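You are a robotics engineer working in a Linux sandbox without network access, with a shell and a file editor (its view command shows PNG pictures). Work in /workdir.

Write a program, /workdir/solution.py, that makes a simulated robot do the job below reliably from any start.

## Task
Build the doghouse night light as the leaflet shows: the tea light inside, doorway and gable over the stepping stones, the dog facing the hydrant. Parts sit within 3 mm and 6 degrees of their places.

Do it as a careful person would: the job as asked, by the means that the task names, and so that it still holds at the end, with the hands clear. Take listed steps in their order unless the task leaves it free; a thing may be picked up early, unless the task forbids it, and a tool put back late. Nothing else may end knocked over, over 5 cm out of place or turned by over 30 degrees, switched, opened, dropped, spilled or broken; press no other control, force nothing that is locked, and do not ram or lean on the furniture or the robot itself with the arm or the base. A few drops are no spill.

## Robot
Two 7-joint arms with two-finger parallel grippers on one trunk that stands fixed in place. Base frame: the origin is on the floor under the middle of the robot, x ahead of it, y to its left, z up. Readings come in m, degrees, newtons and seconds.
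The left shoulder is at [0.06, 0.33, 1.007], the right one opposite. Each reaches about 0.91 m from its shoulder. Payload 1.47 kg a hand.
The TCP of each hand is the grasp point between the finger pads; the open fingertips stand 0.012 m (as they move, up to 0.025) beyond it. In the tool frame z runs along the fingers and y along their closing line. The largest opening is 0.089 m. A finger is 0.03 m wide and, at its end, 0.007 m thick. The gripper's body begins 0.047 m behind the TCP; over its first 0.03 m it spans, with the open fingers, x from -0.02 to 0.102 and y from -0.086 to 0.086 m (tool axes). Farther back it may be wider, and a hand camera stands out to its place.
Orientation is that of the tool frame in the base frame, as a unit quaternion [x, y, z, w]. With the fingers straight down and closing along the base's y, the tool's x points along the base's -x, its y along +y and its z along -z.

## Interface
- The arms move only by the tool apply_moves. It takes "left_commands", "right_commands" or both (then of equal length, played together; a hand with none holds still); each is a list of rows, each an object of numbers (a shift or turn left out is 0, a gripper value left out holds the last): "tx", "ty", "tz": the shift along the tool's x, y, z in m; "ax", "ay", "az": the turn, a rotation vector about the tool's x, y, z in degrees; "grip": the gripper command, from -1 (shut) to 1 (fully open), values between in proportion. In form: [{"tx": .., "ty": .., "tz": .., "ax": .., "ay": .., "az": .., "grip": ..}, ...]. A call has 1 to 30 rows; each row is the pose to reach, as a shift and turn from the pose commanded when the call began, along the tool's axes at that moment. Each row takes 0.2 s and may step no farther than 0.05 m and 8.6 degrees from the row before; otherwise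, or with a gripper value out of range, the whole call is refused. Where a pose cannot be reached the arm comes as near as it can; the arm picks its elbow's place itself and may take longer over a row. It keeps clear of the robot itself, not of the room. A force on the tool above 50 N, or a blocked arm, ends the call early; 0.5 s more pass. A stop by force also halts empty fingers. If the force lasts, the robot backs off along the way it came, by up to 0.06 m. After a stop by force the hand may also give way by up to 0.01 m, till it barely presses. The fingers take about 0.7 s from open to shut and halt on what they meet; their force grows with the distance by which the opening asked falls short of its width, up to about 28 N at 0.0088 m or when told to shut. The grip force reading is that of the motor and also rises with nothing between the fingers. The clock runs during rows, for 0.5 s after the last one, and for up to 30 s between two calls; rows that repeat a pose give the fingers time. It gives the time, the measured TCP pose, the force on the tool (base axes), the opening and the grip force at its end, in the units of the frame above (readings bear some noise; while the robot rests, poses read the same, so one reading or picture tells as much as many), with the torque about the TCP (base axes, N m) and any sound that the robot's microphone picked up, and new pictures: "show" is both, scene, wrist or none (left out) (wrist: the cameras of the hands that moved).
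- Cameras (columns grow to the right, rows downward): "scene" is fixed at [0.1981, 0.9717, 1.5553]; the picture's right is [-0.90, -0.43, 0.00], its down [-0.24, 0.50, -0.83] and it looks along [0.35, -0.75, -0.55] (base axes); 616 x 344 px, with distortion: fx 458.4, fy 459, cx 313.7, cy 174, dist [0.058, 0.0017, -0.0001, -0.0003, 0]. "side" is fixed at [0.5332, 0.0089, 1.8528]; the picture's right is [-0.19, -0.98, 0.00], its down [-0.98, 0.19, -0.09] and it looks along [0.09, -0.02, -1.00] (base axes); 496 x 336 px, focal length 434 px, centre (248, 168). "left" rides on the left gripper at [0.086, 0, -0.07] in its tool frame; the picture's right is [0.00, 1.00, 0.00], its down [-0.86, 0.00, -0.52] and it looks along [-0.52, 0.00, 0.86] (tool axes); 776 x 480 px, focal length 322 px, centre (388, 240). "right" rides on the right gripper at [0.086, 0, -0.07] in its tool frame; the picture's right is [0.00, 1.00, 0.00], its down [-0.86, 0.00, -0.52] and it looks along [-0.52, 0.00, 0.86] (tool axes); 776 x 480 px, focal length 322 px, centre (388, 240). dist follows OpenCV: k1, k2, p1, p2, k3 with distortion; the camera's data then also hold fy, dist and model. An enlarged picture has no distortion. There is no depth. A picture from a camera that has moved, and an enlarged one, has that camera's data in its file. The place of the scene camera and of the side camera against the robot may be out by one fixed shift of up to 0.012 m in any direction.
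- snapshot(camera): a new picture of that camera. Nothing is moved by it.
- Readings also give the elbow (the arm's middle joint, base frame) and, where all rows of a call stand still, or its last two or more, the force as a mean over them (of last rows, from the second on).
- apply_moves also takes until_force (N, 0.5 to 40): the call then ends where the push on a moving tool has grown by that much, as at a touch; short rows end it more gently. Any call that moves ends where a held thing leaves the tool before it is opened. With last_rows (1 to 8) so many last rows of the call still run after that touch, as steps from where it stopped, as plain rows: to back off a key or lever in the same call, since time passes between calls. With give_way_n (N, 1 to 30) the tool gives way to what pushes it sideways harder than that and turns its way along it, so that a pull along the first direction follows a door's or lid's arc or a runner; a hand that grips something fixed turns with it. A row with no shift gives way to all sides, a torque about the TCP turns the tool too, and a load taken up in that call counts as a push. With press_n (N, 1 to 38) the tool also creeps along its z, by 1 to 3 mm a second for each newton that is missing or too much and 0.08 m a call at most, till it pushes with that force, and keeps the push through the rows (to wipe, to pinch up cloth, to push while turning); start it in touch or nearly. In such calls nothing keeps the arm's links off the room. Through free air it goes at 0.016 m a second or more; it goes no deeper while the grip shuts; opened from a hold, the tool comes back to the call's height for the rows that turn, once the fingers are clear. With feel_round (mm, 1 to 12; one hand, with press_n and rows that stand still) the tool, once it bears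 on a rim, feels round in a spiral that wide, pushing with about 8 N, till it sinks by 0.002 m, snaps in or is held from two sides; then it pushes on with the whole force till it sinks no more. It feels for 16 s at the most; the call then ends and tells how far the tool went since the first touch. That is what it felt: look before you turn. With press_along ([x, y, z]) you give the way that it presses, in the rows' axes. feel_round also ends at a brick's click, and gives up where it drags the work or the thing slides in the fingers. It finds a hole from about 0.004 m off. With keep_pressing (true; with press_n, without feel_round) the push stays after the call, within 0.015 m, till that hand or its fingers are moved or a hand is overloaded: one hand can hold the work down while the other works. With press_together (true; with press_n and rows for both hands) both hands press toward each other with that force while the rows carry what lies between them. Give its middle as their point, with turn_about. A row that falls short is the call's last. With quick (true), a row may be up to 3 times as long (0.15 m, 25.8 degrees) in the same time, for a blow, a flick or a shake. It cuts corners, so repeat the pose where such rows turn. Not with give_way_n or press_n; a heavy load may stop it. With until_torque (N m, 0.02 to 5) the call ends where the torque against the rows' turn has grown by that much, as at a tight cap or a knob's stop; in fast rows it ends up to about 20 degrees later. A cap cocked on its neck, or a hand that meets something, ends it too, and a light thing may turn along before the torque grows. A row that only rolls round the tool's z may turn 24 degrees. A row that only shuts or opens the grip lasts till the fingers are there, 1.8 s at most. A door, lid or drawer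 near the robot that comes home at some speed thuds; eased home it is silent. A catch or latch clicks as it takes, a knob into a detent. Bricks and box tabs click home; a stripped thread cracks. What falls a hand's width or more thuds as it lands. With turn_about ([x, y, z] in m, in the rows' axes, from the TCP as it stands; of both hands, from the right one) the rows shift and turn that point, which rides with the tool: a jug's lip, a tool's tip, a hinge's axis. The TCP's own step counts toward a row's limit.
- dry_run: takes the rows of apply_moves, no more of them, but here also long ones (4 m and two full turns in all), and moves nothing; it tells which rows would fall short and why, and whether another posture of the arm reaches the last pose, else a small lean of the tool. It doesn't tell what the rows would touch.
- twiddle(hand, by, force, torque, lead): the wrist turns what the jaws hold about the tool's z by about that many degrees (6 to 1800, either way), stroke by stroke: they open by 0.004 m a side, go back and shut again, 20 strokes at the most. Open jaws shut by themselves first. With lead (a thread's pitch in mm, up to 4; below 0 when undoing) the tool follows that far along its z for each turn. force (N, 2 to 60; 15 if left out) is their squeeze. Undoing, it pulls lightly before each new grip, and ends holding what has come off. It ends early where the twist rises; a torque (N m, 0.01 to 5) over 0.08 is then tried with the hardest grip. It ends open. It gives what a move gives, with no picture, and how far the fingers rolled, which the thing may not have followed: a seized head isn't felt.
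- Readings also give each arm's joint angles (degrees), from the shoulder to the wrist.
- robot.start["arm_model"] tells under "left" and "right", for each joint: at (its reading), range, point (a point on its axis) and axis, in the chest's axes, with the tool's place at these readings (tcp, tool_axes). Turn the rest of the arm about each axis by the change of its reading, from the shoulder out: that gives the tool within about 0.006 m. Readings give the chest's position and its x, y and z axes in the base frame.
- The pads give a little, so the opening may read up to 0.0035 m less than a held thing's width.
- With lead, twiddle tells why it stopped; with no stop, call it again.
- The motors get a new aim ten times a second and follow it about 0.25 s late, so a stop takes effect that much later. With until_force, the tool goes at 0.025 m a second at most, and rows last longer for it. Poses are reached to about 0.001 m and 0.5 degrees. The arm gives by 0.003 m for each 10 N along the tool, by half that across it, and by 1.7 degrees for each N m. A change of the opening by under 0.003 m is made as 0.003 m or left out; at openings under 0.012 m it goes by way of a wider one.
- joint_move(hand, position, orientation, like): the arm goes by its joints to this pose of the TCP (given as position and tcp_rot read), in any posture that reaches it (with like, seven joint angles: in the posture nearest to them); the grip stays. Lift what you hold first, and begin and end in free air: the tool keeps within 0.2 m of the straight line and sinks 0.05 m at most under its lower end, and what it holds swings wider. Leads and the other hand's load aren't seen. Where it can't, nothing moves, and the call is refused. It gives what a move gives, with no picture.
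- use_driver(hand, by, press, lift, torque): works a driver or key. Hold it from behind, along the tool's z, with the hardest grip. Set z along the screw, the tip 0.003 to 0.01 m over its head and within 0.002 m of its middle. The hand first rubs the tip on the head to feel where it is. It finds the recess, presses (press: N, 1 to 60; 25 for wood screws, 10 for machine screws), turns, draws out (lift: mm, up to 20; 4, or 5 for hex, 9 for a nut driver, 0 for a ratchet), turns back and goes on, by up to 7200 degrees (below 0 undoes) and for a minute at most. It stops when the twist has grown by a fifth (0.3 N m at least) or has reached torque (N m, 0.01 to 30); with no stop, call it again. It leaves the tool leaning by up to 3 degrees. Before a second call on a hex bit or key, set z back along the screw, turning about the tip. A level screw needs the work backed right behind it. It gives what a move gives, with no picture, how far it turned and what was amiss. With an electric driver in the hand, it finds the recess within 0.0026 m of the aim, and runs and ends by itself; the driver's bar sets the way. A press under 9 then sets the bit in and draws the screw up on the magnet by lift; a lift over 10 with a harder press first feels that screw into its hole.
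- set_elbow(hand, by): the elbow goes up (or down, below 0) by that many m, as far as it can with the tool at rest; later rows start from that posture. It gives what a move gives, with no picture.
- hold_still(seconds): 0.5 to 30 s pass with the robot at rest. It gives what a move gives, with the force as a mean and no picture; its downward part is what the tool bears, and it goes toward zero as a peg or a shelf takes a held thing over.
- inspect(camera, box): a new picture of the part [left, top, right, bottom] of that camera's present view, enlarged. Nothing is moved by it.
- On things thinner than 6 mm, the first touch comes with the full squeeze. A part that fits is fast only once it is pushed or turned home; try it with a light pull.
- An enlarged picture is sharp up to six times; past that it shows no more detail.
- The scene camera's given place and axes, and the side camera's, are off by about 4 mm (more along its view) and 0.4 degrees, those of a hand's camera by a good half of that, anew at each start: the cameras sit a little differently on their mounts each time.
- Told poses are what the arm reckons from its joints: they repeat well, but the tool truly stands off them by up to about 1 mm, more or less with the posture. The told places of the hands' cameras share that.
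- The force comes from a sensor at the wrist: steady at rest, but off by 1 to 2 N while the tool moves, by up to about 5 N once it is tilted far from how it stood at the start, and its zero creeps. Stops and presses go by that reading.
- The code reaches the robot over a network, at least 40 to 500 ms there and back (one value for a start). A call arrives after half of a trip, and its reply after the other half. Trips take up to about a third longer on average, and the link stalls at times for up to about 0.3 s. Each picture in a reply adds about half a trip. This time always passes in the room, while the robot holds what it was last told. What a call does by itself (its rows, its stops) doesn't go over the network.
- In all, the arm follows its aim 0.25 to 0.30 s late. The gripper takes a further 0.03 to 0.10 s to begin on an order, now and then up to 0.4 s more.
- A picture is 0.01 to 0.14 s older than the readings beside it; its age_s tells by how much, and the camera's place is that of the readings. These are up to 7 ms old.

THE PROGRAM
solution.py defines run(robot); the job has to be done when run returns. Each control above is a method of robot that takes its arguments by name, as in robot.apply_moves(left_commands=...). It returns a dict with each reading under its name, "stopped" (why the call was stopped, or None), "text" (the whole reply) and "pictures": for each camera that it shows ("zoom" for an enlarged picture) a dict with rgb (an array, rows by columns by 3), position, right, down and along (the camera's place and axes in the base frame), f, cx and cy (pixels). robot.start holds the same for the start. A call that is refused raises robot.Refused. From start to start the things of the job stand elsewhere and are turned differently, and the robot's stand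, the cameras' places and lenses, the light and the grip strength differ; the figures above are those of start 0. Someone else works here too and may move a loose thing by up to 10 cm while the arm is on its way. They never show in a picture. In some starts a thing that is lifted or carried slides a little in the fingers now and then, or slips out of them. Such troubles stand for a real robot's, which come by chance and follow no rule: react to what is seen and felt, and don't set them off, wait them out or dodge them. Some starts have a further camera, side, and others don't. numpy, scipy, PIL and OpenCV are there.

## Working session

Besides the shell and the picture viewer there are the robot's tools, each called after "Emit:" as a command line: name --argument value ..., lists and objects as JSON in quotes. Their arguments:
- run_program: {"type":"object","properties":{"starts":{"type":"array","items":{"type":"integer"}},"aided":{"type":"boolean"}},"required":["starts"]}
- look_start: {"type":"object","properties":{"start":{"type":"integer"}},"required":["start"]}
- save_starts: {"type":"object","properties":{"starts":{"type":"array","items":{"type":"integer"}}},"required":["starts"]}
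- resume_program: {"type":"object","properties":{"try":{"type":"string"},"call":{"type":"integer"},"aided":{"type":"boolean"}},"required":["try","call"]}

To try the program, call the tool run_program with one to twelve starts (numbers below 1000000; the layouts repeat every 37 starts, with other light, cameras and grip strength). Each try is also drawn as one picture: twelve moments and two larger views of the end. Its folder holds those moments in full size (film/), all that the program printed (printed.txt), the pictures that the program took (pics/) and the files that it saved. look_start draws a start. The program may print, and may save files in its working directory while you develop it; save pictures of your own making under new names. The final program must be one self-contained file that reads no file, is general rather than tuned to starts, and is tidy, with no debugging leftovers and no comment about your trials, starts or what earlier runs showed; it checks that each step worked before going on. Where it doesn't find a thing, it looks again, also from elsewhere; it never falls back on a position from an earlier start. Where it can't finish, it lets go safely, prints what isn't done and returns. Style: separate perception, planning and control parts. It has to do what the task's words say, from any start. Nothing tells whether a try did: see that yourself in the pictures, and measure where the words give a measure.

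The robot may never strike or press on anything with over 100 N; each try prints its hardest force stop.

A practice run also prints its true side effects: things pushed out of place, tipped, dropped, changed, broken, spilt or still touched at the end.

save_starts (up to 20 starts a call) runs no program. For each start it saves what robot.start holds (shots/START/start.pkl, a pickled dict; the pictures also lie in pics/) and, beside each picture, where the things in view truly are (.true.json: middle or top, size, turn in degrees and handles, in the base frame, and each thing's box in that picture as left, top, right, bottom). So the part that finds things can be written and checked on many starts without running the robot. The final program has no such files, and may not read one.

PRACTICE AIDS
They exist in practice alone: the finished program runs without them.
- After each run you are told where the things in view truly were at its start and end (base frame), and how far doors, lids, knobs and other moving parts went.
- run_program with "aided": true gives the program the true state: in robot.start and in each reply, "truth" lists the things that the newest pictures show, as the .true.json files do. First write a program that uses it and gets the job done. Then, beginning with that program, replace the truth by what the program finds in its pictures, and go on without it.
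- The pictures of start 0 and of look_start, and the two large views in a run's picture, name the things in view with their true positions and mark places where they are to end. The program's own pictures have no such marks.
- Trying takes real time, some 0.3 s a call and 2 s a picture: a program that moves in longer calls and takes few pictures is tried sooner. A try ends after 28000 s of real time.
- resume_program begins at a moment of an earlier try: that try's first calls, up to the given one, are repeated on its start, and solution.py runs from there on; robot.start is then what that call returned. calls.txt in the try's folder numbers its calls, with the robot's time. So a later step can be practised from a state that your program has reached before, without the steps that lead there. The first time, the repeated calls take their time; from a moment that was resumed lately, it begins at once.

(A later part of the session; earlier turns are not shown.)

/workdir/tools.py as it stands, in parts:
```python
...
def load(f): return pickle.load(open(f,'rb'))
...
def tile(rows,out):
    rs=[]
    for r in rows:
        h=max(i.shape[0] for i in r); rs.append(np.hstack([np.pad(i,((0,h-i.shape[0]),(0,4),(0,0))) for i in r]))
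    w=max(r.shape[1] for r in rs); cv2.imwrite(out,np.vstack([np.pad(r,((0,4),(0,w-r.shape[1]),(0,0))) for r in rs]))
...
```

```bash
cd /workdir && cat src/f_robot.py src/g_motion.py src/i_arm.py
```

```text
# ======================================================================
# The robot's own shape and kinematics
# ======================================================================

MAX_OPENING = 88.5 * MM
CAMERA_IN_TOOL = pose((0.086, 0, -0.07)) @ turn(Y, -31.18) @ turn(Z, 90)


def fingertip(opening):
    """How far the fingertips stand beyond the TCP: they swing on links 55 mm long."""
    return np.sqrt((55 * MM) ** 2 - (opening / 2 - 8 * MM) ** 2) - 29.5 * MM


def finger_pieces(opening_mm, swell=0.0):
    w, tip = opening_mm / 2, fingertip(opening_mm * MM) / MM
    pivot = tip - 45.5
    knee = [np.interp(w, (2, 11, 22, 44.4), v) for v in ((56, 64, 73, 87), (-39, -43, -49, -67))]
    face = [(s * (x + swell), z + swell) for s in (1, -1) for x, z in ((13, tip), (15, tip - 2), (15, tip - 43))]
    link = [(w + 19, pivot + 2), (w + 36, pivot - 11), knee, (50, -85), (w + 10, pivot - 8)]
    finger = [slab(face, (w - swell / 3, w + 7.5 + swell)),
              box(9 + swell, (w + 7, w + 14 + swell), (tip - 43, tip - 7 + swell)),
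              np.vstack([box(15 + swell, (w + 1.5, w + 19 + swell), (pivot - 6, pivot + 7 + swell)),
                         box(14, (12, 27), (-76, -75))]),
              np.array([(x, y, z) for y, z in link for x in (-8 - swell, 8 + swell)])]
    return [(piece * (1, s, 1), "black") for s in (1, -1) for piece in finger]


@functools.lru_cache(maxsize=None)
def _hand_shape(opening_mm, as_screen):
    if as_screen:
        return Shape(finger_pieces(opening_mm, swell=1.5), spacing=20.0)
    casing = [np.vstack([box(24, 50, (-48, -46)), box(38, 50, (-150, -120))]),
              box((-60, -30), 18, (-119, -77)), box(40, (-54, 40), (-182, -150)),
              lathe((45, -290), (42, -182), corners=8),
              carry(turn(Y, -31.18), box(14, 14, (-27, 1))) + (86, 0, -70),
              np.vstack([box((36, 38), 6, (-126, -112)), box((84, 90), 6, (-92, -84))])]
    return Shape(finger_pieces(opening_mm) + [(piece, "black") for piece in casing], spacing=5.0)


def hand_shape(opening, as_screen=False):
    """The gripper at an opening; as a screen, only its fingers, a little too large."""
    return _hand_shape(int(round(np.clip(opening, 0, MAX_OPENING) / MM)), as_screen)


class Chain:
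    """Kinematics of one arm, for many postures at a time."""

    def __init__(self, model, chest):
        self.rest = np.radians(model["at"])
        self.limits = np.radians(model["range"])
        self.points = carry(chest, np.array(model["point"]))
        self.axes = unit(np.array(model["axis"]) @ chest[:3, :3].T)
        axes = Rotation.from_matrix(np.array(model["tool_axes"]).T).as_matrix()
        self.tool = chest @ pose(model["tcp"], axes)
        self.shoulder = self.points[0]

    def forward(self, q):
        """Tool poses, and a point on each joint's axis and that axis."""
        n = len(q)
        R, t = np.tile(np.eye(3), (n, 1, 1)), np.zeros((n, 3))
        points, axes = np.empty((n, 7, 3)), np.empty((n, 7, 3))
        for j in range(7):
            points[:, j], axes[:, j] = R @ self.points[j] + t, R @ self.axes[j]
            K = np.cross(np.eye(3), self.axes[j])
            a = (q[:, j] - self.rest[j])[:, None, None]
            R = R @ (np.eye(3) + np.sin(a) * K + (1 - np.cos(a)) * (K @ K))
            t = points[:, j] - R @ self.points[j]
        T = np.tile(np.eye(4), (n, 1, 1))
        T[:, :3, :3], T[:, :3, 3] = R @ self.tool[:3, :3], R @ self.tool[:3, 3] + t
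        return T, points, axes

    def solve(self, targets, near=None):
        """Postures for an array of tool poses, elbow up or near a given one, and which are met."""
        targets = np.asarray(targets)
        q = self._guess(targets) if near is None else np.tile(near, (len(targets), 1))
        met = np.zeros(len(q), bool)
        busy = np.flatnonzero(np.linalg.norm(targets[:, :3, 3] - 0.247 * targets[:, :3, 2]
                                             - self.shoulder, axis=1) < 0.725)
        for _ in range(30):
            if not len(busy):
                break
            step, error = self._descend(q[busy], targets[busy], relax=near is None)
            q[busy] += step
            q[:, :6] = np.clip(q[:, :6], self.limits[:6, 0] + 0.1, self.limits[:6, 1] - 0.1)
            q[:, 3] = np.maximum(q[:, 3], np.radians(30))
            met[busy] = error < 0.7 * MM
            busy = busy[(error > 0.05 * MM) | (np.abs(step).max(1) > 0.01)]
        if near is None:
            q[:, 6] = (q[:, 6] + np.pi) % (2 * np.pi) - np.pi
        return q, met & (np.abs(q[:, 6]) < self.limits[6, 1] - (0.2 if near is None else 0.03))

    def spheres(self, q):
        """Centres (for each posture) and radii of spheres that cover the arm and the hand."""
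        T, points, axes = self.forward(q)
        elbow, wrist, flange = points[:, 3], points[:, 4], points[:, 6]
        forearm = axes[:, 4] * np.sum((elbow - wrist) * axes[:, 4], 1, keepdims=True)
        cover = [(points[:, 0] + k * (elbow - points[:, 0]), 0.075) for k in (0, 0.33, 0.67, 1)]
        cover += [(wrist + k * forearm, 0.06) for k in (0.8, 0.6, 0.4, 0.2)]
        cover += [(wrist, 0.075), (flange - 0.09 * T[:, :3, 2], 0.06), (flange - 0.03 * T[:, :3, 2], 0.06)]
        cover += [(T[:, :3, 3] + T[:, :3, :3] @ p, r) for p, r in (
            ((0, 0, -0.11), 0.065), ((0, 0.04, -0.055), 0.05), ((0, -0.04, -0.055), 0.05),
            ((0, 0.03, 0), 0.035), ((0, -0.03, 0), 0.035), ((0.088, 0, -0.082), 0.028))]
        return np.stack([c for c, _ in cover], 1), np.array([r for _, r in cover])

    def _guess(self, targets):
        reach = targets[:, :3, 3] - 0.2 * targets[:, :3, 2] - self.shoulder
        q = np.tile(np.radians([0.0, 15, 0, 105, 0, 60, 0]), (len(targets), 1))
        q[:, 0] = np.arctan2(reach[:, 1], reach[:, 0]) * np.sign(self.axes[0, 2])
        T, _, axes = self.forward(q)
        swing = np.cross(T[:, :3, 2], targets[:, :3, 2])
        swing = unit(swing) * np.arccos(np.clip(np.sum(T[:, :3, 2] * targets[:, :3, 2], 1), -1, 1))[:, None]
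        wanted = Rotation.from_rotvec(-swing).apply(targets[:, :3, 0].copy())
        q[:, 6] = np.arctan2(np.sum(np.cross(T[:, :3, 0], wanted) * axes[:, 6], 1),
                             np.sum(T[:, :3, 0] * wanted, 1))
        return q

    def _descend(self, q, targets, relax):
        T, points, axes = self.forward(q)
        spin = rotvec(targets[:, :3, :3] @ T[:, :3, :3].transpose(0, 2, 1))
        error = np.hstack([targets[:, :3, 3] - T[:, :3, 3], 0.3 * spin])
        J = np.concatenate([np.cross(axes, T[:, None, :3, 3] - points), 0.3 * axes], 2)
        drift = np.zeros_like(q)
        if relax:
            drift[:, 2] = -0.5 * q[:, 2]
        rest = error - np.einsum("nj,njk->nk", drift, J)
        gram = J.transpose(0, 2, 1) @ J + 1e-4 * np.eye(6)
        step = drift + (J @ np.linalg.solve(gram, rest[..., None]))[..., 0]
        step *= np.minimum(1, 0.4 / np.maximum(np.abs(step).max(1, keepdims=True), 1e-9))
        return step, np.linalg.norm(error, axis=1)


# ======================================================================
# Planning: clearance, paths and viewpoints
# ======================================================================

LINK_SPHERES = 9


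def pokes(a, b, margin):
    """Whether an edge or a corner of body a comes within margin of body b."""
    points = carry(inverse(b.T) @ a.T, a.shape.probes)
    points = points[np.all((points > b.shape.low - margin) & (points < b.shape.high + margin), 1)]
    return len(points) > 0 and b.shape.distance(points).min() < margin


def collides(body, obstacles, margin):
    """Whether a body comes within margin of any of the obstacles."""
    if not obstacles:
        return False
    reach = body.distance(np.array([o.middle for o in obstacles])) - margin
    near = [o for o, r in zip(obstacles, reach) if r < o.shape.radius]
    return any(pokes(body, o, margin) or pokes(o, body, margin) for o in near)


def arms_clear(arm, q, other, other_q, margin=0.025):
    """For each posture of an arm, whether it clears the other arm and the robot's stand."""
    centres, radii = arm.chain.spheres(q)
    theirs, their_radii = other.chain.spheres(other_q)
    apart = np.linalg.norm(centres[:, :, None, None] - theirs, axis=-1) - their_radii - radii[:, None, None]
    hand = centres[:, LINK_SPHERES - 1:]
    off_column = np.linalg.norm(hand[..., :2] - arm.chain.shoulder[:2], axis=-1).min(1) > 0.17
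    off_stand = ((hand[..., 0] > 0.27) | (hand[..., 2] > 0.88)).all(1)
    return (apart.min((1, 2, 3)) > margin) & off_column & off_stand


def links_clear(arm, q, obstacles):
    """For each posture, whether the arm's links clear the room."""
    centres, radii = arm.chain.spheres(q)
    centres, radii = centres[:, 3:LINK_SPHERES], radii[3:LINK_SPHERES]
    room = np.min([o.distance(centres.reshape(-1, 3)) for o in obstacles], 0)
    return (room.reshape(len(q), -1) > radii + 0.005).all(1)


def hand_bodies(arm, T):
    """The hand, and what it holds, with the tool at T."""
    held = [Body(arm.load.shape, T @ arm.grasp)] if arm.load else []
    return [Body(hand_shape(arm.opening), T), *held]


def postures_clear(arm, q, obstacles, margins, other):
    if other and not arms_clear(arm, q, other, other.q[None]).all():
        return False
    if not links_clear(arm, q, obstacles).all():
        return False
    tools = arm.chain.forward(q)[0]
    return not any(collides(body, obstacles, margin)
                   for T, margin in zip(tools, np.broadcast_to(margins, len(q)))
                   for body in hand_bodies(arm, T))


def joint_line(arm, q0, q1):
    """Postures between two, so close that the hand sweeps about a centimetre from one to the next."""
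    coarse = arm.chain.spheres(np.linspace(q0, q1, 9))[0]
    sweep = np.linalg.norm(np.diff(coarse, axis=0), axis=2).max(1).sum()
    return np.linspace(q0, q1, int(sweep / 0.012) + 2)


def raised_postures(arm, T, q):
    """Postures that hold the tool above T, drawn back where the arm's reach asks for it."""
    back = unit((arm.chain.shoulder - T[:3, 3]) * (1, 1, 0))
    found = []
    for height in (0.04, 0.1, 0.18):
        options, met = arm.chain.solve([moved(T, height * (Z + k * back)) for k in (0, 0.3, 0.7)], near=q)
        found += list(options[met][:1])
    return found


def plan_path(arm, goal, goal_q, obstacles, other):
    """Postures from the present one to goal_q that keep clear of everything, or None."""
    ups, downs = raised_postures(arm, arm.T, arm.q), raised_postures(arm, goal, goal_q)
    routes = [[arm.q, *up, *via, *down, goal_q] for via in ([], [arm.home_q])
              for up in [[]] + [[q] for q in ups] for down in [[]] + [[q] for q in downs]]
    routes.sort(key=lambda route: sum(travel_cost(a, b) for a, b in zip(route, route[1:])))
    ends = np.array([arm.T[:3, 3], goal[:3, 3]])
    legs = {}

    def leg(a, b):
        if (id(a), id(b)) not in legs:
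            q = joint_line(arm, a, b)
            from_ends = np.linalg.norm(arm.chain.forward(q)[0][:, None, :3, 3] - ends, axis=2).min(1)
            margins = np.clip(0.25 * from_ends - 1 * MM, -1 * MM, 0.02)
            legs[id(a), id(b)] = q[1:] if postures_clear(arm, q[1:], obstacles, margins[1:], other) else None
        return legs[id(a), id(b)]

    for route in routes:
        if all(leg(a, b) is not None for a, b in zip(route, route[1:])):
            return np.vstack([leg(a, b) for a, b in zip(route, route[1:])])
    return None


def travel_cost(q0, q1):
    """Roughly the seconds that a move between postures takes."""
    return np.linalg.norm((np.asarray(q1) - q0) * (2.2, 2.2, 1.0, 1.8, 1.3, 1.3, 1.4), axis=-1)


def direction(azimuth, elevation):
    """The direction of a look toward an azimuth, so many degrees below the horizon."""
    a, e = np.radians([azimuth, elevation])
    return np.array([np.cos(a) * np.cos(e), np.sin(a) * np.cos(e), -np.sin(e)])


def camera_poses(target, azimuth, elevation, distance, rolls, lifts):
    """Camera poses that show the target `lift` degrees above the picture's middle, clear of the fingers."""
    along = direction(azimuth, elevation)
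    right = direction(azimuth - 90, 0)
    upright = pose(target - distance * along, np.column_stack([right, np.cross(along, right), along]))
    return [upright @ turn(Z, roll) @ turn(X, -lift) for roll in rolls for lift in lifts]


def viewing_postures(arm, cameras, obstacles, other):
    """Yields (cost, tool pose, posture) for those camera poses that the arm can take, cheapest first."""
    tools = np.array(cameras) @ inverse(CAMERA_IN_TOOL)
    q, met = arm.chain.solve(tools)
    strain = np.maximum(np.abs(q[:, 4]) - 1.0, 0) * 3 + np.maximum(0.25 - q[:, 5], 0) * 5
    cost = travel_cost(arm.q, q) + strain
    met &= q[:, 5] > 0.05
    for i in sorted(np.flatnonzero(met), key=lambda i: cost[i]):
        if postures_clear(arm, q[i:i + 1], obstacles, 0.02, other):
            yield cost[i], tools[i], q[i]


# ======================================================================
# Control: one arm with its gripper and its camera
# ======================================================================

PICTURE_SIZE = np.array([776, 480])
ROW_KEYS = ("tx", "ty", "tz", "ax", "ay", "az")


class Trouble(Exception):
    """A step did not work out; the job may still go on in another way."""


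class Arm:
    def __init__(self, robot, side):
        self.robot, self.side = robot, side
        chest = pose(robot.start["chest position"], np.array(robot.start["chest axes"]).T)
        self.chain = Chain(robot.start["arm_model"][side], chest)
        self.focal = robot.start["pictures"][side]["f"]
        self.home = pose(self.chain.shoulder + (0.40, 0, 0.03)) @ turn(X, 180) @ turn(Y, 15)
        self.home_q = self.chain.solve([self.home])[0][0]
        self.mount = np.zeros(6)
        self.load = self.grasp = None
        self.note(robot.start)

    def note(self, reply):
        self.T = pose(reply[f"{self.side}_position"],
                      Rotation.from_quat(reply[f"{self.side}_tcp_rot"]).as_matrix())
        self.q = np.radians(reply[f"{self.side}_joint angles"])
        self.opening = reply[f"{self.side}_grip_width"]
        self.force = np.array(reply[f"{self.side}_ft_force"])
        if self.load:
            self.load.T = self.T @ self.grasp
        return reply

    def command(self, rows, **options):
        """Plays rows; tells why they were stopped, if they were."""
        return self.note(self.robot.apply_moves(**{f"{self.side}_commands": rows}, **options))["stopped"]

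    def follow(self, poses, **options):
        """Moves the tool through poses, one to a row, in as few calls as the limits allow."""
        poses, reached = list(poses), self.T
        while poses:
            rows, last = [], np.zeros(6)
            lag = inverse(reached)
            while poses and len(rows) < 30:
                twist = twist_between(np.eye(4), lag @ poses[0])
                if rows and np.linalg.norm(twist[3:] - last[3:]) > np.radians(8.5):
                    break
                rows.append(dict(zip(ROW_KEYS, map(float, np.r_[twist[:3], np.degrees(twist[3:])]))))
                last, reached = twist, poses.pop(0)
            stopped = self.command(rows, **options)
            if stopped:
                return stopped
            if gap(self.T, reached)[0] > 0.015:
                return "the arm fell short"
        return None

    def line(self, goal, step=0.02, **options):
        """Moves the tool straight to a pose, at most `step` metres a row."""
        twist = twist_between(self.T, goal)
        distance, angle = gap(self.T, goal)
        n = int(max(distance / step, angle / 6)) + 1
        return self.follow([nudge(self.T, twist * (k + 1) / n) for k in range(n)], **options)

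    def sweep(self, postures, goal):
        """Moves the tool along a planned path, starting and ending gently."""
        tools = np.concatenate([[self.T], self.chain.forward(postures[:-1])[0], [goal]])
        steps = np.array([twist_between(a, b) for a, b in zip(tools, tools[1:])])
        rows = np.maximum(np.linalg.norm(steps[:, :3], axis=1) / 0.042,
                          np.linalg.norm(steps[:, 3:], axis=1) / np.radians(7.5)) + 1e-6
        passed = np.r_[0, np.cumsum(rows)]
        speeds = np.ones(int(passed[-1]) + 3)
        speeds[[0, -1]], speeds[[1, -2]] = 0.25, 0.75
        poses = []
        for at in np.cumsum(speeds) / speeds.sum() * passed[-1]:
            i = min(np.searchsorted(passed, at, "right") - 1, len(steps) - 1)
            poses.append(nudge(tools[i], steps[i] * (at - passed[i]) / rows[i]))
        return self.follow(poses)

    def settle(self, goal, within=0.2 * MM):
        """Takes out what the arm lags behind a pose."""
        for _ in range(3):
            distance, angle = gap(self.T, goal)
            if distance < within and angle < 0.3:
                break
            self.line(goal)

    def unfold(self):
        """Goes home by its joints, which puts the elbow up; tells whether it could."""
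        try:
            self.note(self.robot.joint_move(
                hand=self.side, position=self.home[:3, 3].tolist(), like=np.degrees(self.home_q).tolist(),
                orientation=Rotation.from_matrix(self.home[:3, :3]).as_quat().tolist()))
        except self.robot.Refused:
            return False
        return True

    def open_to(self, opening):
        self.command([{"grip": float(np.clip(2 * opening / 0.0888 - 1, -1, 1))}])

    def shut(self):
        self.command([{"grip": -1.0}])

    @property
    def camera(self):
        return nudge(self.T @ CAMERA_IN_TOOL, self.mount)

    def picture(self, window=None):
        """A view of all that the camera sees, or an enlarged one of a window of it."""
        if window is None:
            picture = self.robot.snapshot(camera=self.side)["pictures"][self.side]
        else:
            picture = self.robot.inspect(camera=self.side, box=[int(v) for v in window])["pictures"]["zoom"]
        axes = np.column_stack([picture[key] for key in ("right", "down", "along")])
        told = pose(picture["position"], Rotation.from_matrix(axes).as_matrix())
        fingers = Body(hand_shape(self.opening, as_screen=True), self.T)
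        return View(picture, nudge(told, self.mount), self.side, [fingers])

    def close_up(self, points):
        """An enlarged view that holds these points."""
        local = carry(inverse(self.camera), np.asarray(points))
        pixels = PICTURE_SIZE / 2 + self.focal * local[:, :2] / np.maximum(local[:, 2:], 0.02)
        pixels = np.clip(pixels, 0, PICTURE_SIZE)
        half = PICTURE_SIZE / 2 * np.clip(np.max((np.ptp(pixels, axis=0) + 8) / PICTURE_SIZE), 1 / 6, 1)
        middle = np.clip((pixels.min(0) + pixels.max(0)) / 2, half, PICTURE_SIZE - half)
        return self.picture(np.r_[middle - half, middle + half])
```

```bash
cd /workdir && cat tmp/collect.py; cat tools.py; cat mos.py; ls -la --time-style=full-iso runs/010_start0 runs/010_start1
```

```text
import pickle,time
np.set_printoptions(precision=3,suppress=True,linewidth=150)
def find_plate(view,shape):
    rgb=view.rgb.astype(np.float32)+8
    green=((rgb[...,1]>1.12*rgb[...,0])&(rgb[...,1]>1.4*rgb[...,2])).astype(np.uint8)
    contours=cv2.findContours(cv2.morphologyEx(green,cv2.MORPH_OPEN,np.ones((3,3))),cv2.RETR_EXTERNAL,cv2.CHAIN_APPROX_NONE)[0]
    best=None
    for c in sorted(contours,key=cv2.contourArea)[-2:]:
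        P=view.lands(c[:,0].astype(float),0.765)
        (x,y),(w,h),a=cv2.minAreaRect((P[:,:2]*1000).astype(np.float32))
        if max(w,h)<150: continue
        a=a+(90 if w>h else 0)
        for k in(0,180):
            b=Body(shape,shift(x*MM,y*MM,.769)@turn(Z,a+k)@shift(-shape.middle[0],-shape.middle[1],0))
            Fit([view],{b:slack(.01,(.3,.3,4))}).run((8,6,4,3,2,1.5))
            s=edge_support([view],b,tolerance=1.2*MM); print(w,h,a,s)
            if best is None or s[0]>best[0]: best=(s[0],b)
    return best
def run(robot):
    L,R=Arm(robot,'left'),Arm(robot,'right'); oth={L:R,R:L}
    for a in sorted((L,R),key=lambda a:abs(a.T[1,3])): print('unfold',a.unfold(),np.degrees(a.q))
    obs=[Body(Shape([(box((330,1300),900,(700,850)),'wood')],spacing=50),np.eye(4)),Body(Shape([(box((830,1300),500,(700,1020)),'wood')],spacing=50),np.eye(4))]
    def look(a,P,az,el,d):
        cams=[c for dd in(d,d-.04,d+.04) for c in camera_poses(np.array(P),az,el,dd,(0,180),(16,))]
        for cost,T,q in viewing_postures(a,cams,obs,oth[a]):
            path=plan_path(a,T,q,obs,oth[a])
            if path is None: print('no path'); continue
            st=a.sweep(path,T); print(a.side,az,el,'cost',round(cost,1),st,np.round(gap(a.T,T),4),np.degrees(q).round(),np.degrees(a.q).round()); return True
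        print('cannot look',a.side,az,el); return False
    def home(a):
        path=plan_path(a,a.home,a.home_q,obs,oth[a]); print('home',a.sweep(path,a.home),np.degrees(a.q).round())
    out=[]
    def keep(v,a): out.append(dict(rgb=cv2.imencode('.png',v.rgb)[1],f=v.f,cx=v.centre[0]+.5,cy=v.centre[1]+.5,T=v.T,side=a.side,tool=a.T,opening=a.opening,q=a.q,oq=oth[a].q))
    look(L,(.6,.05,.77),0,70,.45); v=L.picture(); keep(v,L)
    s,plate=find_plate(v,plate_shape()); K=plate.T; print(K[:3,3],heading(K[:3,0]))
    obs[:]=[Body(Shape([(box((-240,700),900,(-60,75)),'wood')],spacing=50),K),Body(leaflet_shape(),K@shift(.17,-.03,-.0285))]
    for a,plan in((L,(((-.02,.2),0,60),((0,.1),-70,58),((.1,.22),180,85),((0,.27),70,62))),(R,(((-.02,-.27),0,60),((.03,-.25),70,58),((.12,-.3),180,85),((.03,-.38),-70,62)))):
        for (x,y),az,el in plan:
            if look(a,carry(K,np.array([x,y,0])),az,el,.42):
                for w in((0,0,469,290),(307,0,776,290)): keep(a.picture(w),a)
        if a is L: home(a)
    pickle.dump(dict(views=out,K=K),open('survey.pkl','wb'))
exec(open('/workdir/src/a_geom.py').read())
import pickle
np.set_printoptions(precision=4,suppress=True,linewidth=170)
def load(f): return pickle.load(open(f,'rb'))
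def proj(pic,P):
    d=np.asarray(P,float)-pic['position']; z=d@pic['along']
    return np.stack([pic['cx']+pic['f']*(d@pic['right'])/z, pic['cy']+pic['f']*(d@pic['down'])/z],-1)
def rect(pic,T,o,u,v,ur,vr,s,grid=10,gamma=1.0,label=''):
    # plane through o (mm, frame T) with axes u (right), v (up); ranges in mm; s px/mm
    a=np.arange(ur[0],ur[1],1/s); b=np.arange(vr[1],vr[0],-1/s); A,B=np.meshgrid(a,b)
    P=carry(T,(np.array(o)+A[...,None]*np.array(u)+B[...,None]*np.array(v))*MM); q=(proj(pic,P)-0.5).astype(np.float32)
    im=cv2.remap(pic['rgb'][:,:,::-1].copy(),q[...,0],q[...,1],cv2.INTER_CUBIC)
    im=(255*(im/255.)**gamma).astype(np.uint8); ov=im.copy()
    for x in range(int(np.ceil(ur[0]/grid))*grid,int(ur[1]),grid):
        c=int(round((x-ur[0])*s)); cv2.line(ov,(c,0),(c,im.shape[0]),(255,255,0),1); cv2.putText(im,str(x),(c+1,10),0,0.35,(0,255,255),1); cv2.putText(ov,str(x),(c+1,10),0,0.35,(0,255,255),1)
    for y in range(int(np.ceil(vr[0]/grid))*grid,int(vr[1]),grid):
        c=int(round((vr[1]-y)*s)); cv2.line(ov,(0,c),(im.shape[1],c),(255,255,0),1); cv2.putText(im,str(y),(0,c-1),0,0.35,(0,255,255),1); cv2.putText(ov,str(y),(0,c-1),0,0.35,(0,255,255),1)
    im=cv2.addWeighted(im,0.7,ov,0.3,0); cv2.putText(im,label,(25,28),0,0.5,(255,255,255),1); return im
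def tile(rows,out):
    rs=[]
    for r in rows:
        h=max(i.shape[0] for i in r); rs.append(np.hstack([np.pad(i,((0,h-i.shape[0]),(0,4),(0,0))) for i in r]))
    w=max(r.shape[1] for r in rs); cv2.imwrite(out,np.vstack([np.pad(r,((0,4),(0,w-r.shape[1]),(0,0))) for r in rs]))
def ray(pic,u,v): return unit(pic['along']+pic['right']*(u-pic['cx'])/pic['f']+pic['down']*(v-pic['cy'])/pic['f'])
def hit(pic,u,v,z): r=ray(pic,u,v); return pic['position']+r*(z-pic['position'][2])/r[2]
for _f in ('b_shape','c_kit','d_fit'): exec(open(f'/workdir/src/{_f}.py').read())
def told(p):
    return pose(p['position'],Rotation.from_matrix(np.array([p['right'],p['down'],p['along']]).T).as_matrix())
def mkview(f,mount=None,screens=()):
    p=load(f); T=told(p)
    if mount is not None: T=nudge(T,mount[p['side']])
    v=View(p,T,p['side'],screens); v.pic=p; return v
def aspic(v): return dict(rgb=v.rgb,f=v.f,cx=v.centre[0]+.5,cy=v.centre[1]+.5,position=v.eye,right=v.T[:3,0],down=v.T[:3,1],along=v.T[:3,2])
def draw(v,bodies,others=(),s=1,crop=None,flip=False,gamma=0.8):
    im=cv2.resize((255*(v.rgb[:,:,::-1]/255.)**gamma).astype(np.uint8),None,fx=s,fy=s,interpolation=cv2.INTER_CUBIC); allp=[]
    for b in bodies:
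        e=outline(v,b,[o for o in [*bodies,*others] if o is not b],most=3000)
        if not len(e.point): continue
        p=(v.project(carry(b.T,e.point))[0]+.5)*s-.5; allp.append(p)
        for q,r in zip(p,e.is_rim): cv2.circle(im,(int(round(q[0]*16)),int(round(q[1]*16))),12,(0,255,0) if r else (255,255,0),-1,cv2.LINE_AA,4)
    if crop is not None and allp:
        p=allp[0]; a=np.maximum(p.min(0)-crop,0).astype(int); b=(p.max(0)+crop).astype(int); im=im[a[1]:b[1],a[0]:b[0]]
    return im[::-1,::-1].copy() if flip else im
def face_offsets(vs,body,others=(),reach=2.0,show=0.6):
    s=body.shape; n=len(s.planes); d=np.zeros(n)
    def pid(P,N): return np.argmin(np.abs(P@s.planes[:,:3].T+s.planes[:,3])*1000+5*(1-N@s.planes[:,:3].T),1)
    rows=[]
    for v in vs:
        e=outline(v,body,others,most=3000)
        if len(e.point)<5: continue
        k=np.argmin(np.linalg.norm(e.point[:,None]-s.edge_point[None],axis=2)+(1-np.abs(e.along@s.edge_along.T)),1)
        px,dep,nr=edge_pixels(v,body.T,e); pm=v.f/np.median(dep); off,cl=nearest_edges(v,px,nr,max(1.5,reach*MM*pm))
        i1,i2=pid(s.edge_point[k],s.edge_n1[k]),pid(s.edge_point[k],s.edge_n2[k])
        for j in range(len(k)):
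            if s.edge_is_mark[k[j]] or cl[j]<.3: continue
            A=np.linalg.pinv(np.array([s.edge_n1[k[j]],s.edge_n2[k[j]]])); r=np.zeros(n)
            for c,i in((0,i1[j]),(1,i2[j])): r[i]+=(v.project(carry(body.T,e.point[j]+A[:,c]*MM))[0]-px[j])@nr[j]
            rows.append(np.r_[r,off[j],cl[j]*e.weight[j]*1000]/np.r_[np.full(n+1,pm*MM),1])
    R=np.array(rows); J,y,w=R[:,:n],R[:,n],R[:,n+1]
    for sc in(2,1.5,1,.6,.4,.3,.3,.3):
        ww=w/(1+((y-J@d)/sc)**2)**2; H=(J.T*ww)@J+np.eye(n)*0.3; d=np.linalg.solve(H,(J.T*ww)@y)
    sd=np.sqrt(np.diag(np.linalg.inv(H))); own=np.searchsorted(s.first_plane,np.arange(n),'right')-1
    for p in range(len(s.first_plane)):
        print(' piece',p,'; '.join(f"{np.round(s.planes[i,:3],2).tolist()} {-s.planes[i,3]*1000:.1f}->{-s.planes[i,3]*1000+d[i]:.2f}" for i in np.flatnonzero((own==p)&(sd<show))).replace('0.0,','0,').replace('1.0','1').replace('0.0]','0]'))
def tri(obs):
    A=np.zeros((3,3)); b=np.zeros(3)
    for v,u,w in obs:
        r=ray(aspic(v),u,w); Pm=np.eye(3)-np.outer(r,r); A+=Pm; b+=Pm@v.eye
    return np.linalg.solve(A,b)
import sys,cv2,numpy as np
# mos.py out cols flip files...
out,cols,flip=sys.argv[1],int(sys.argv[2]),int(sys.argv[3]); ims=[]
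for f in sys.argv[4:]:
    im=cv2.imread(f)
    if flip: im=im[::-1,::-1].copy()
    c=np.zeros((480,776,3),np.uint8); h,w=im.shape[:2]; k=min(776/w,480/h); im=cv2.resize(im,None,fx=k,fy=k) if abs(k-1)>.01 else im
    c[:im.shape[0],:im.shape[1]]=im[:480,:776]; cv2.putText(c,f.split('/')[-1],(5,18),0,0.6,(0,255,255),1); ims.append(c)
while len(ims)%cols: ims.append(np.zeros_like(ims[0]))
cv2.imwrite(out,np.vstack([np.hstack(ims[i:i+cols]) for i in range(0,len(ims),cols)]))
runs/010_start0:
total 8152
drwxr-xr-x  4 agent agent    4096 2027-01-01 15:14:54.951649913 +0000 .
drwxr-xr-x 11 agent agent    4096 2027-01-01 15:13:59.695647582 +0000 ..
-rw-r--r--  1 agent agent     500 1970-01-01 00:00:00.000000000 +0000 calls.txt
drwxr-xr-x  2 agent agent    4096 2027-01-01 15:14:54.943649913 +0000 film
-rw-r--r--  1 agent agent 1566584 1970-01-01 00:00:00.000000000 +0000 film.png
drwxr-xr-x  2 agent agent    4096 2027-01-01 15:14:48.440426115 +0000 pics
-rw-r--r--  1 agent agent    1348 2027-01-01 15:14:46.708009265 +0000 printed.txt
-rw-r--r--  1 agent agent   46279 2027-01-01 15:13:59.700348343 +0000 solution.py
-rw-r--r--  1 agent agent 6702688 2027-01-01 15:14:48.473197838 +0000 survey.pkl

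runs/010_start1:
total 8576
drwxr-xr-x  4 agent agent    4096 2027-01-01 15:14:51.219649755 +0000 .
drwxr-xr-x 11 agent agent    4096 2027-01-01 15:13:59.695647582 +0000 ..
-rw-r--r--  1 agent agent     498 1970-01-01 00:00:00.000000000 +0000 calls.txt
drwxr-xr-x  2 agent agent    4096 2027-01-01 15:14:51.215649755 +0000 film
-rw-r--r--  1 agent agent 1374646 1970-01-01 00:00:00.000000000 +0000 film.png
drwxr-xr-x  2 agent agent    4096 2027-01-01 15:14:44.593713593 +0000 pics
-rw-r--r--  1 agent agent    1363 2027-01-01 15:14:43.370741868 +0000 printed.txt
-rw-r--r--  1 agent agent   46279 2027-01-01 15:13:59.702170194 +0000 solution.py
-rw-r--r--  1 agent agent 7329909 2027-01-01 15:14:44.627649477 +0000 survey.pkl
```

```bash
cd /workdir && cat runs/010_start0/printed.txt; cat runs/010_start0/calls.txt; cat > tmp/showsurvey.py <<'E'
import sys; exec(open('/workdir/tools.py').read())
d=load(sys.argv[1]+'/survey.pkl')
ims=[cv2.resize(cv2.imdecode(v['rgb'],1)[:,:,::-1],None,fx=.62,fy=.62,interpolation=cv2.INTER_AREA) for v in d['views']]
tile([ims[i:i+4] for i in range(1,len(ims),4)]+[ims[:1]],'tmp/m1.png')
E
python3 tmp/showsurvey.py runs/010_start0
```

```text
unfold True [  0.1 -27.1   0.  135.8  -0.2  56.4   0.2]
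unfold True [  0.4 -27.   -0.2 135.6  -0.3  56.6   0.5]
left 0 70 cost 2.6 None [0.001 0.261] [ 47. -20.  -1. 134. -36.  46.  67.] [  4. -27.  37. 136. -11.  39.  49.]
216.24388122558594 158.69212341308594 179.99544525146484 (np.float64(0.49623494642165067), np.float64(0.9598998968160041))
216.24388122558594 158.69212341308594 179.99544525146484 (np.float64(0.9429824908320269), np.float64(0.9677181786710987))
[0.651 0.008 0.769] 0.07734731542145197
left 0 60 cost 1.6 None [0.001 0.256] [ 15. -41.   3. 165. -44.  16.  57.] [  4. -43.  20. 168. -16.  12.  38.]
left -70 58 cost 3.9 None [0.001 0.352] [  6.  11.   1.  92.  16.  69. 113.] [ -8.  12.  18.  92.  12.  68. 115.]
left 180 85 cost 3.0 None [0.    0.371] [10. 31. -0. 62. -2. 77. 10.] [ -5.  33.  24.  61. -16.  79.  16.]
left 70 62 cost 2.9 None [0.    0.464] [ 20.  21.  -0.  71. -13.  88. -90.] [ -9.  25.  42.  70. -29.  92. -81.]
home None [-27. -30.  22. 136.  14.  58. -12.]
cannot look right 0 60
right 70 58 cost 3.5 None [0.001 0.348] [ -8.  18.   1.  83.  17.  76. 100.] [-6. 18. -0. 83. 17. 76. 99.]
right 180 85 cost 2.6 None [0.    0.033] [ 3. 35. -0. 55. -1. 80.  3.] [-3. 36. 11. 55. -7. 80.  6.]
right -70 62 cost 2.7 None [0.001 0.445] [ 12.  24.  -0.  61. -13.  93. -99.] [ -4.  25.  24.  60. -22.  96. -94.]
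1 4.0 s joint_move
2 7.9 s joint_move
3 10.6 s apply_moves
4 10.9 s snapshot
5 13.5 s apply_moves
6 13.8 s inspect
7 14.2 s inspect
8 19.0 s apply_moves
9 19.3 s inspect
10 19.7 s inspect
11 24.4 s apply_moves
12 24.7 s inspect
13 25.1 s inspect
14 29.6 s apply_moves
15 29.8 s inspect
16 30.3 s inspect
17 34.9 s apply_moves
18 39.4 s apply_moves
19 39.6 s inspect
20 40.1 s inspect
21 44.5 s apply_moves
22 44.8 s inspect
23 45.3 s inspect
24 49.7 s apply_moves
25 50.0 s inspect
26 50.5 s inspect
```

View /workdir/tmp/m1.png

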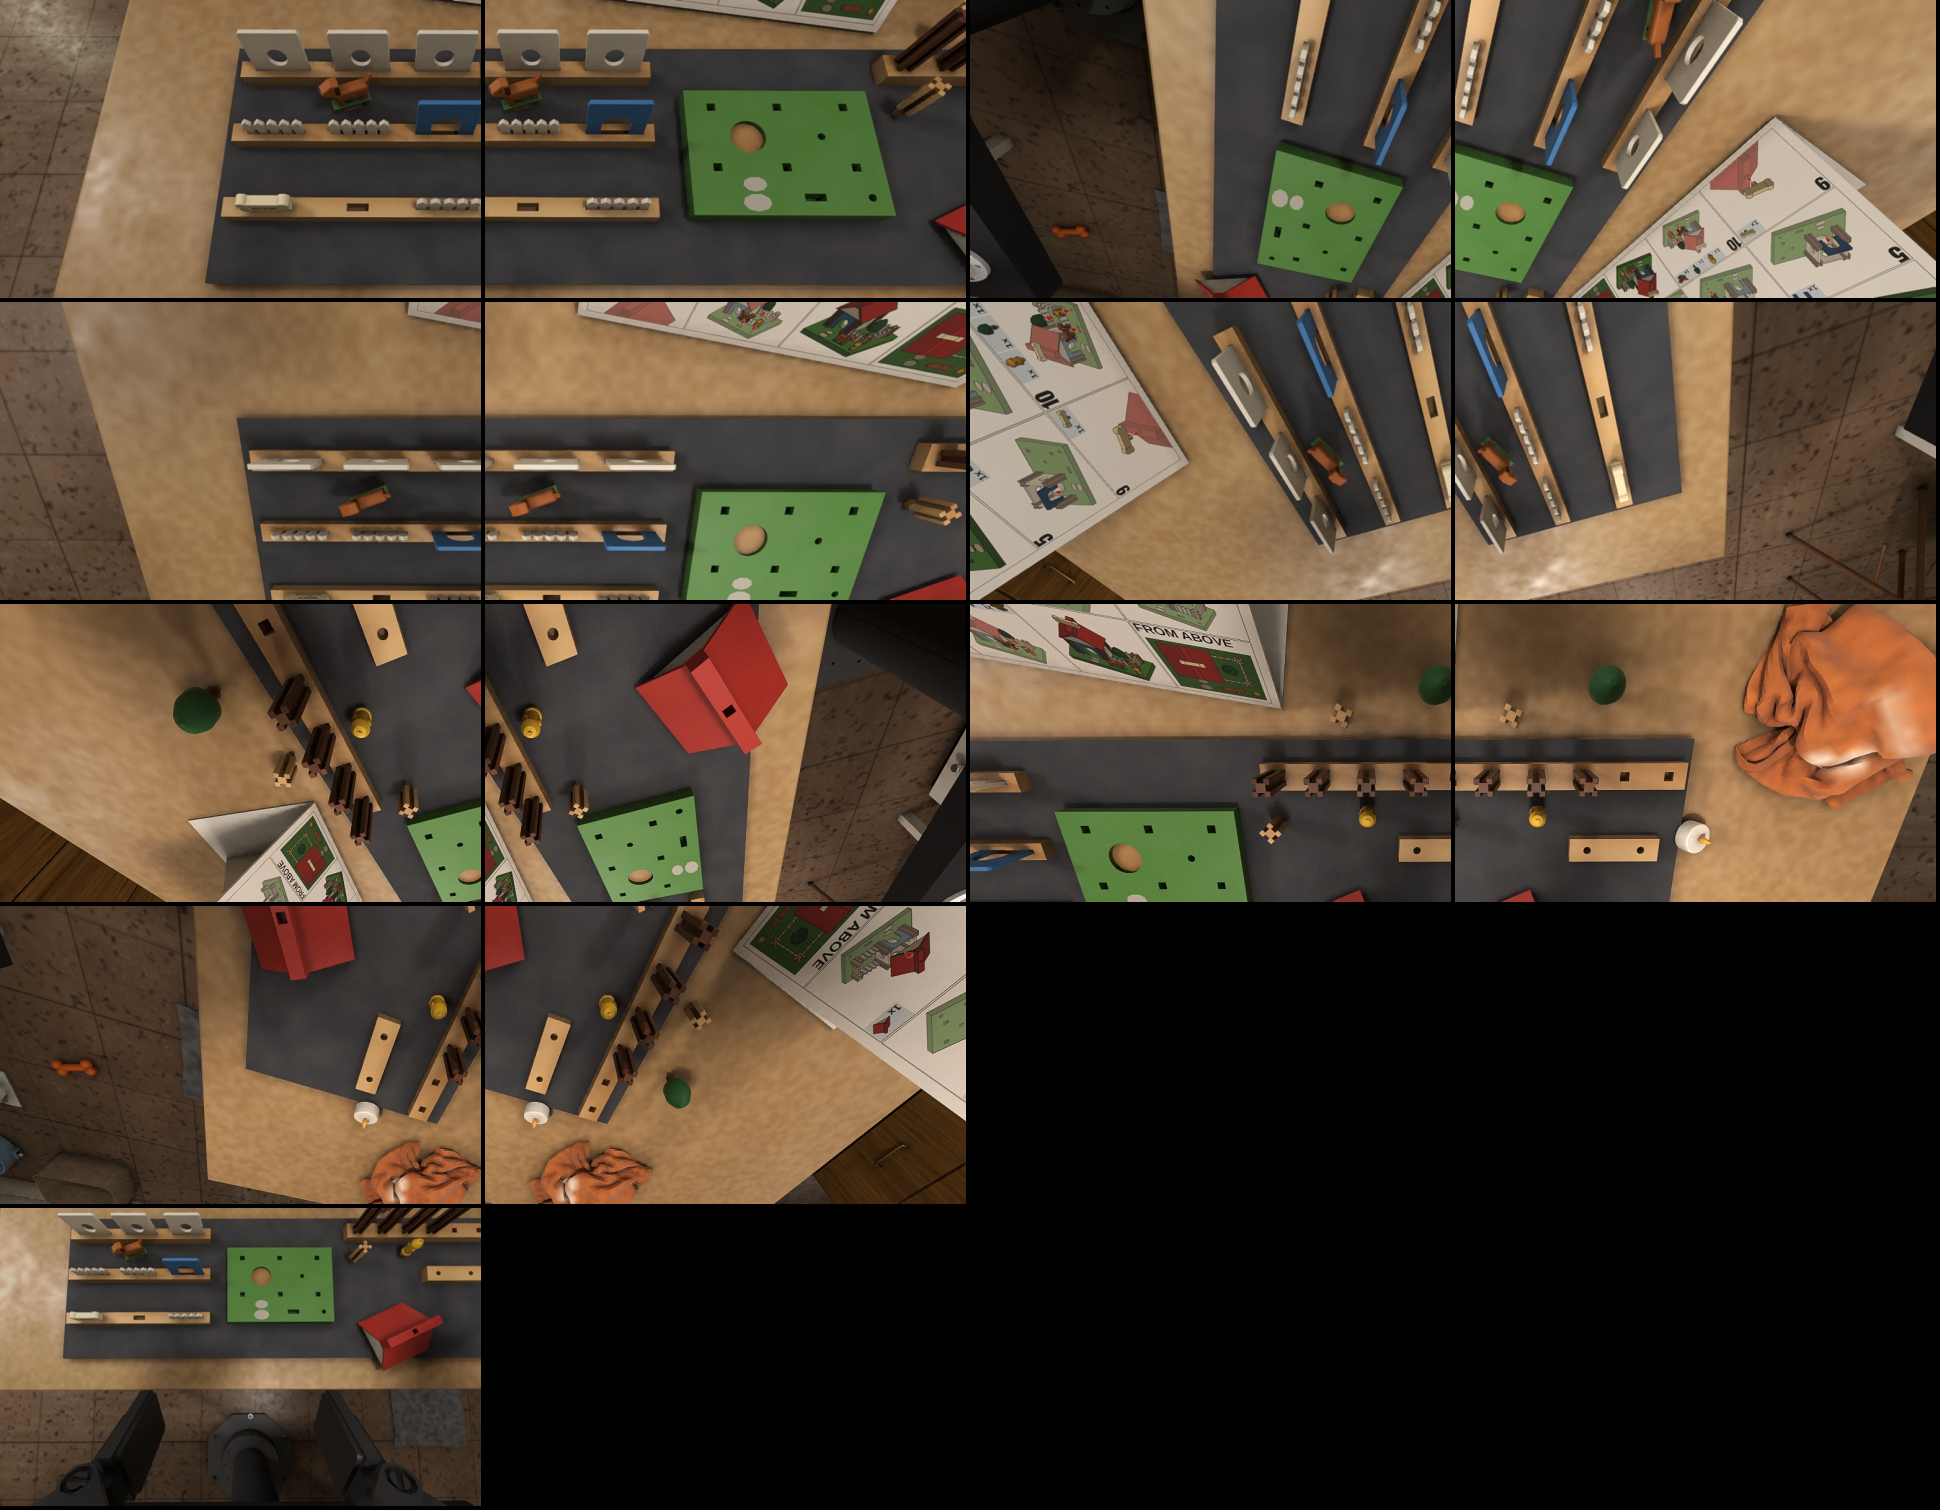

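View /workdir/runs/010_start0/film.png

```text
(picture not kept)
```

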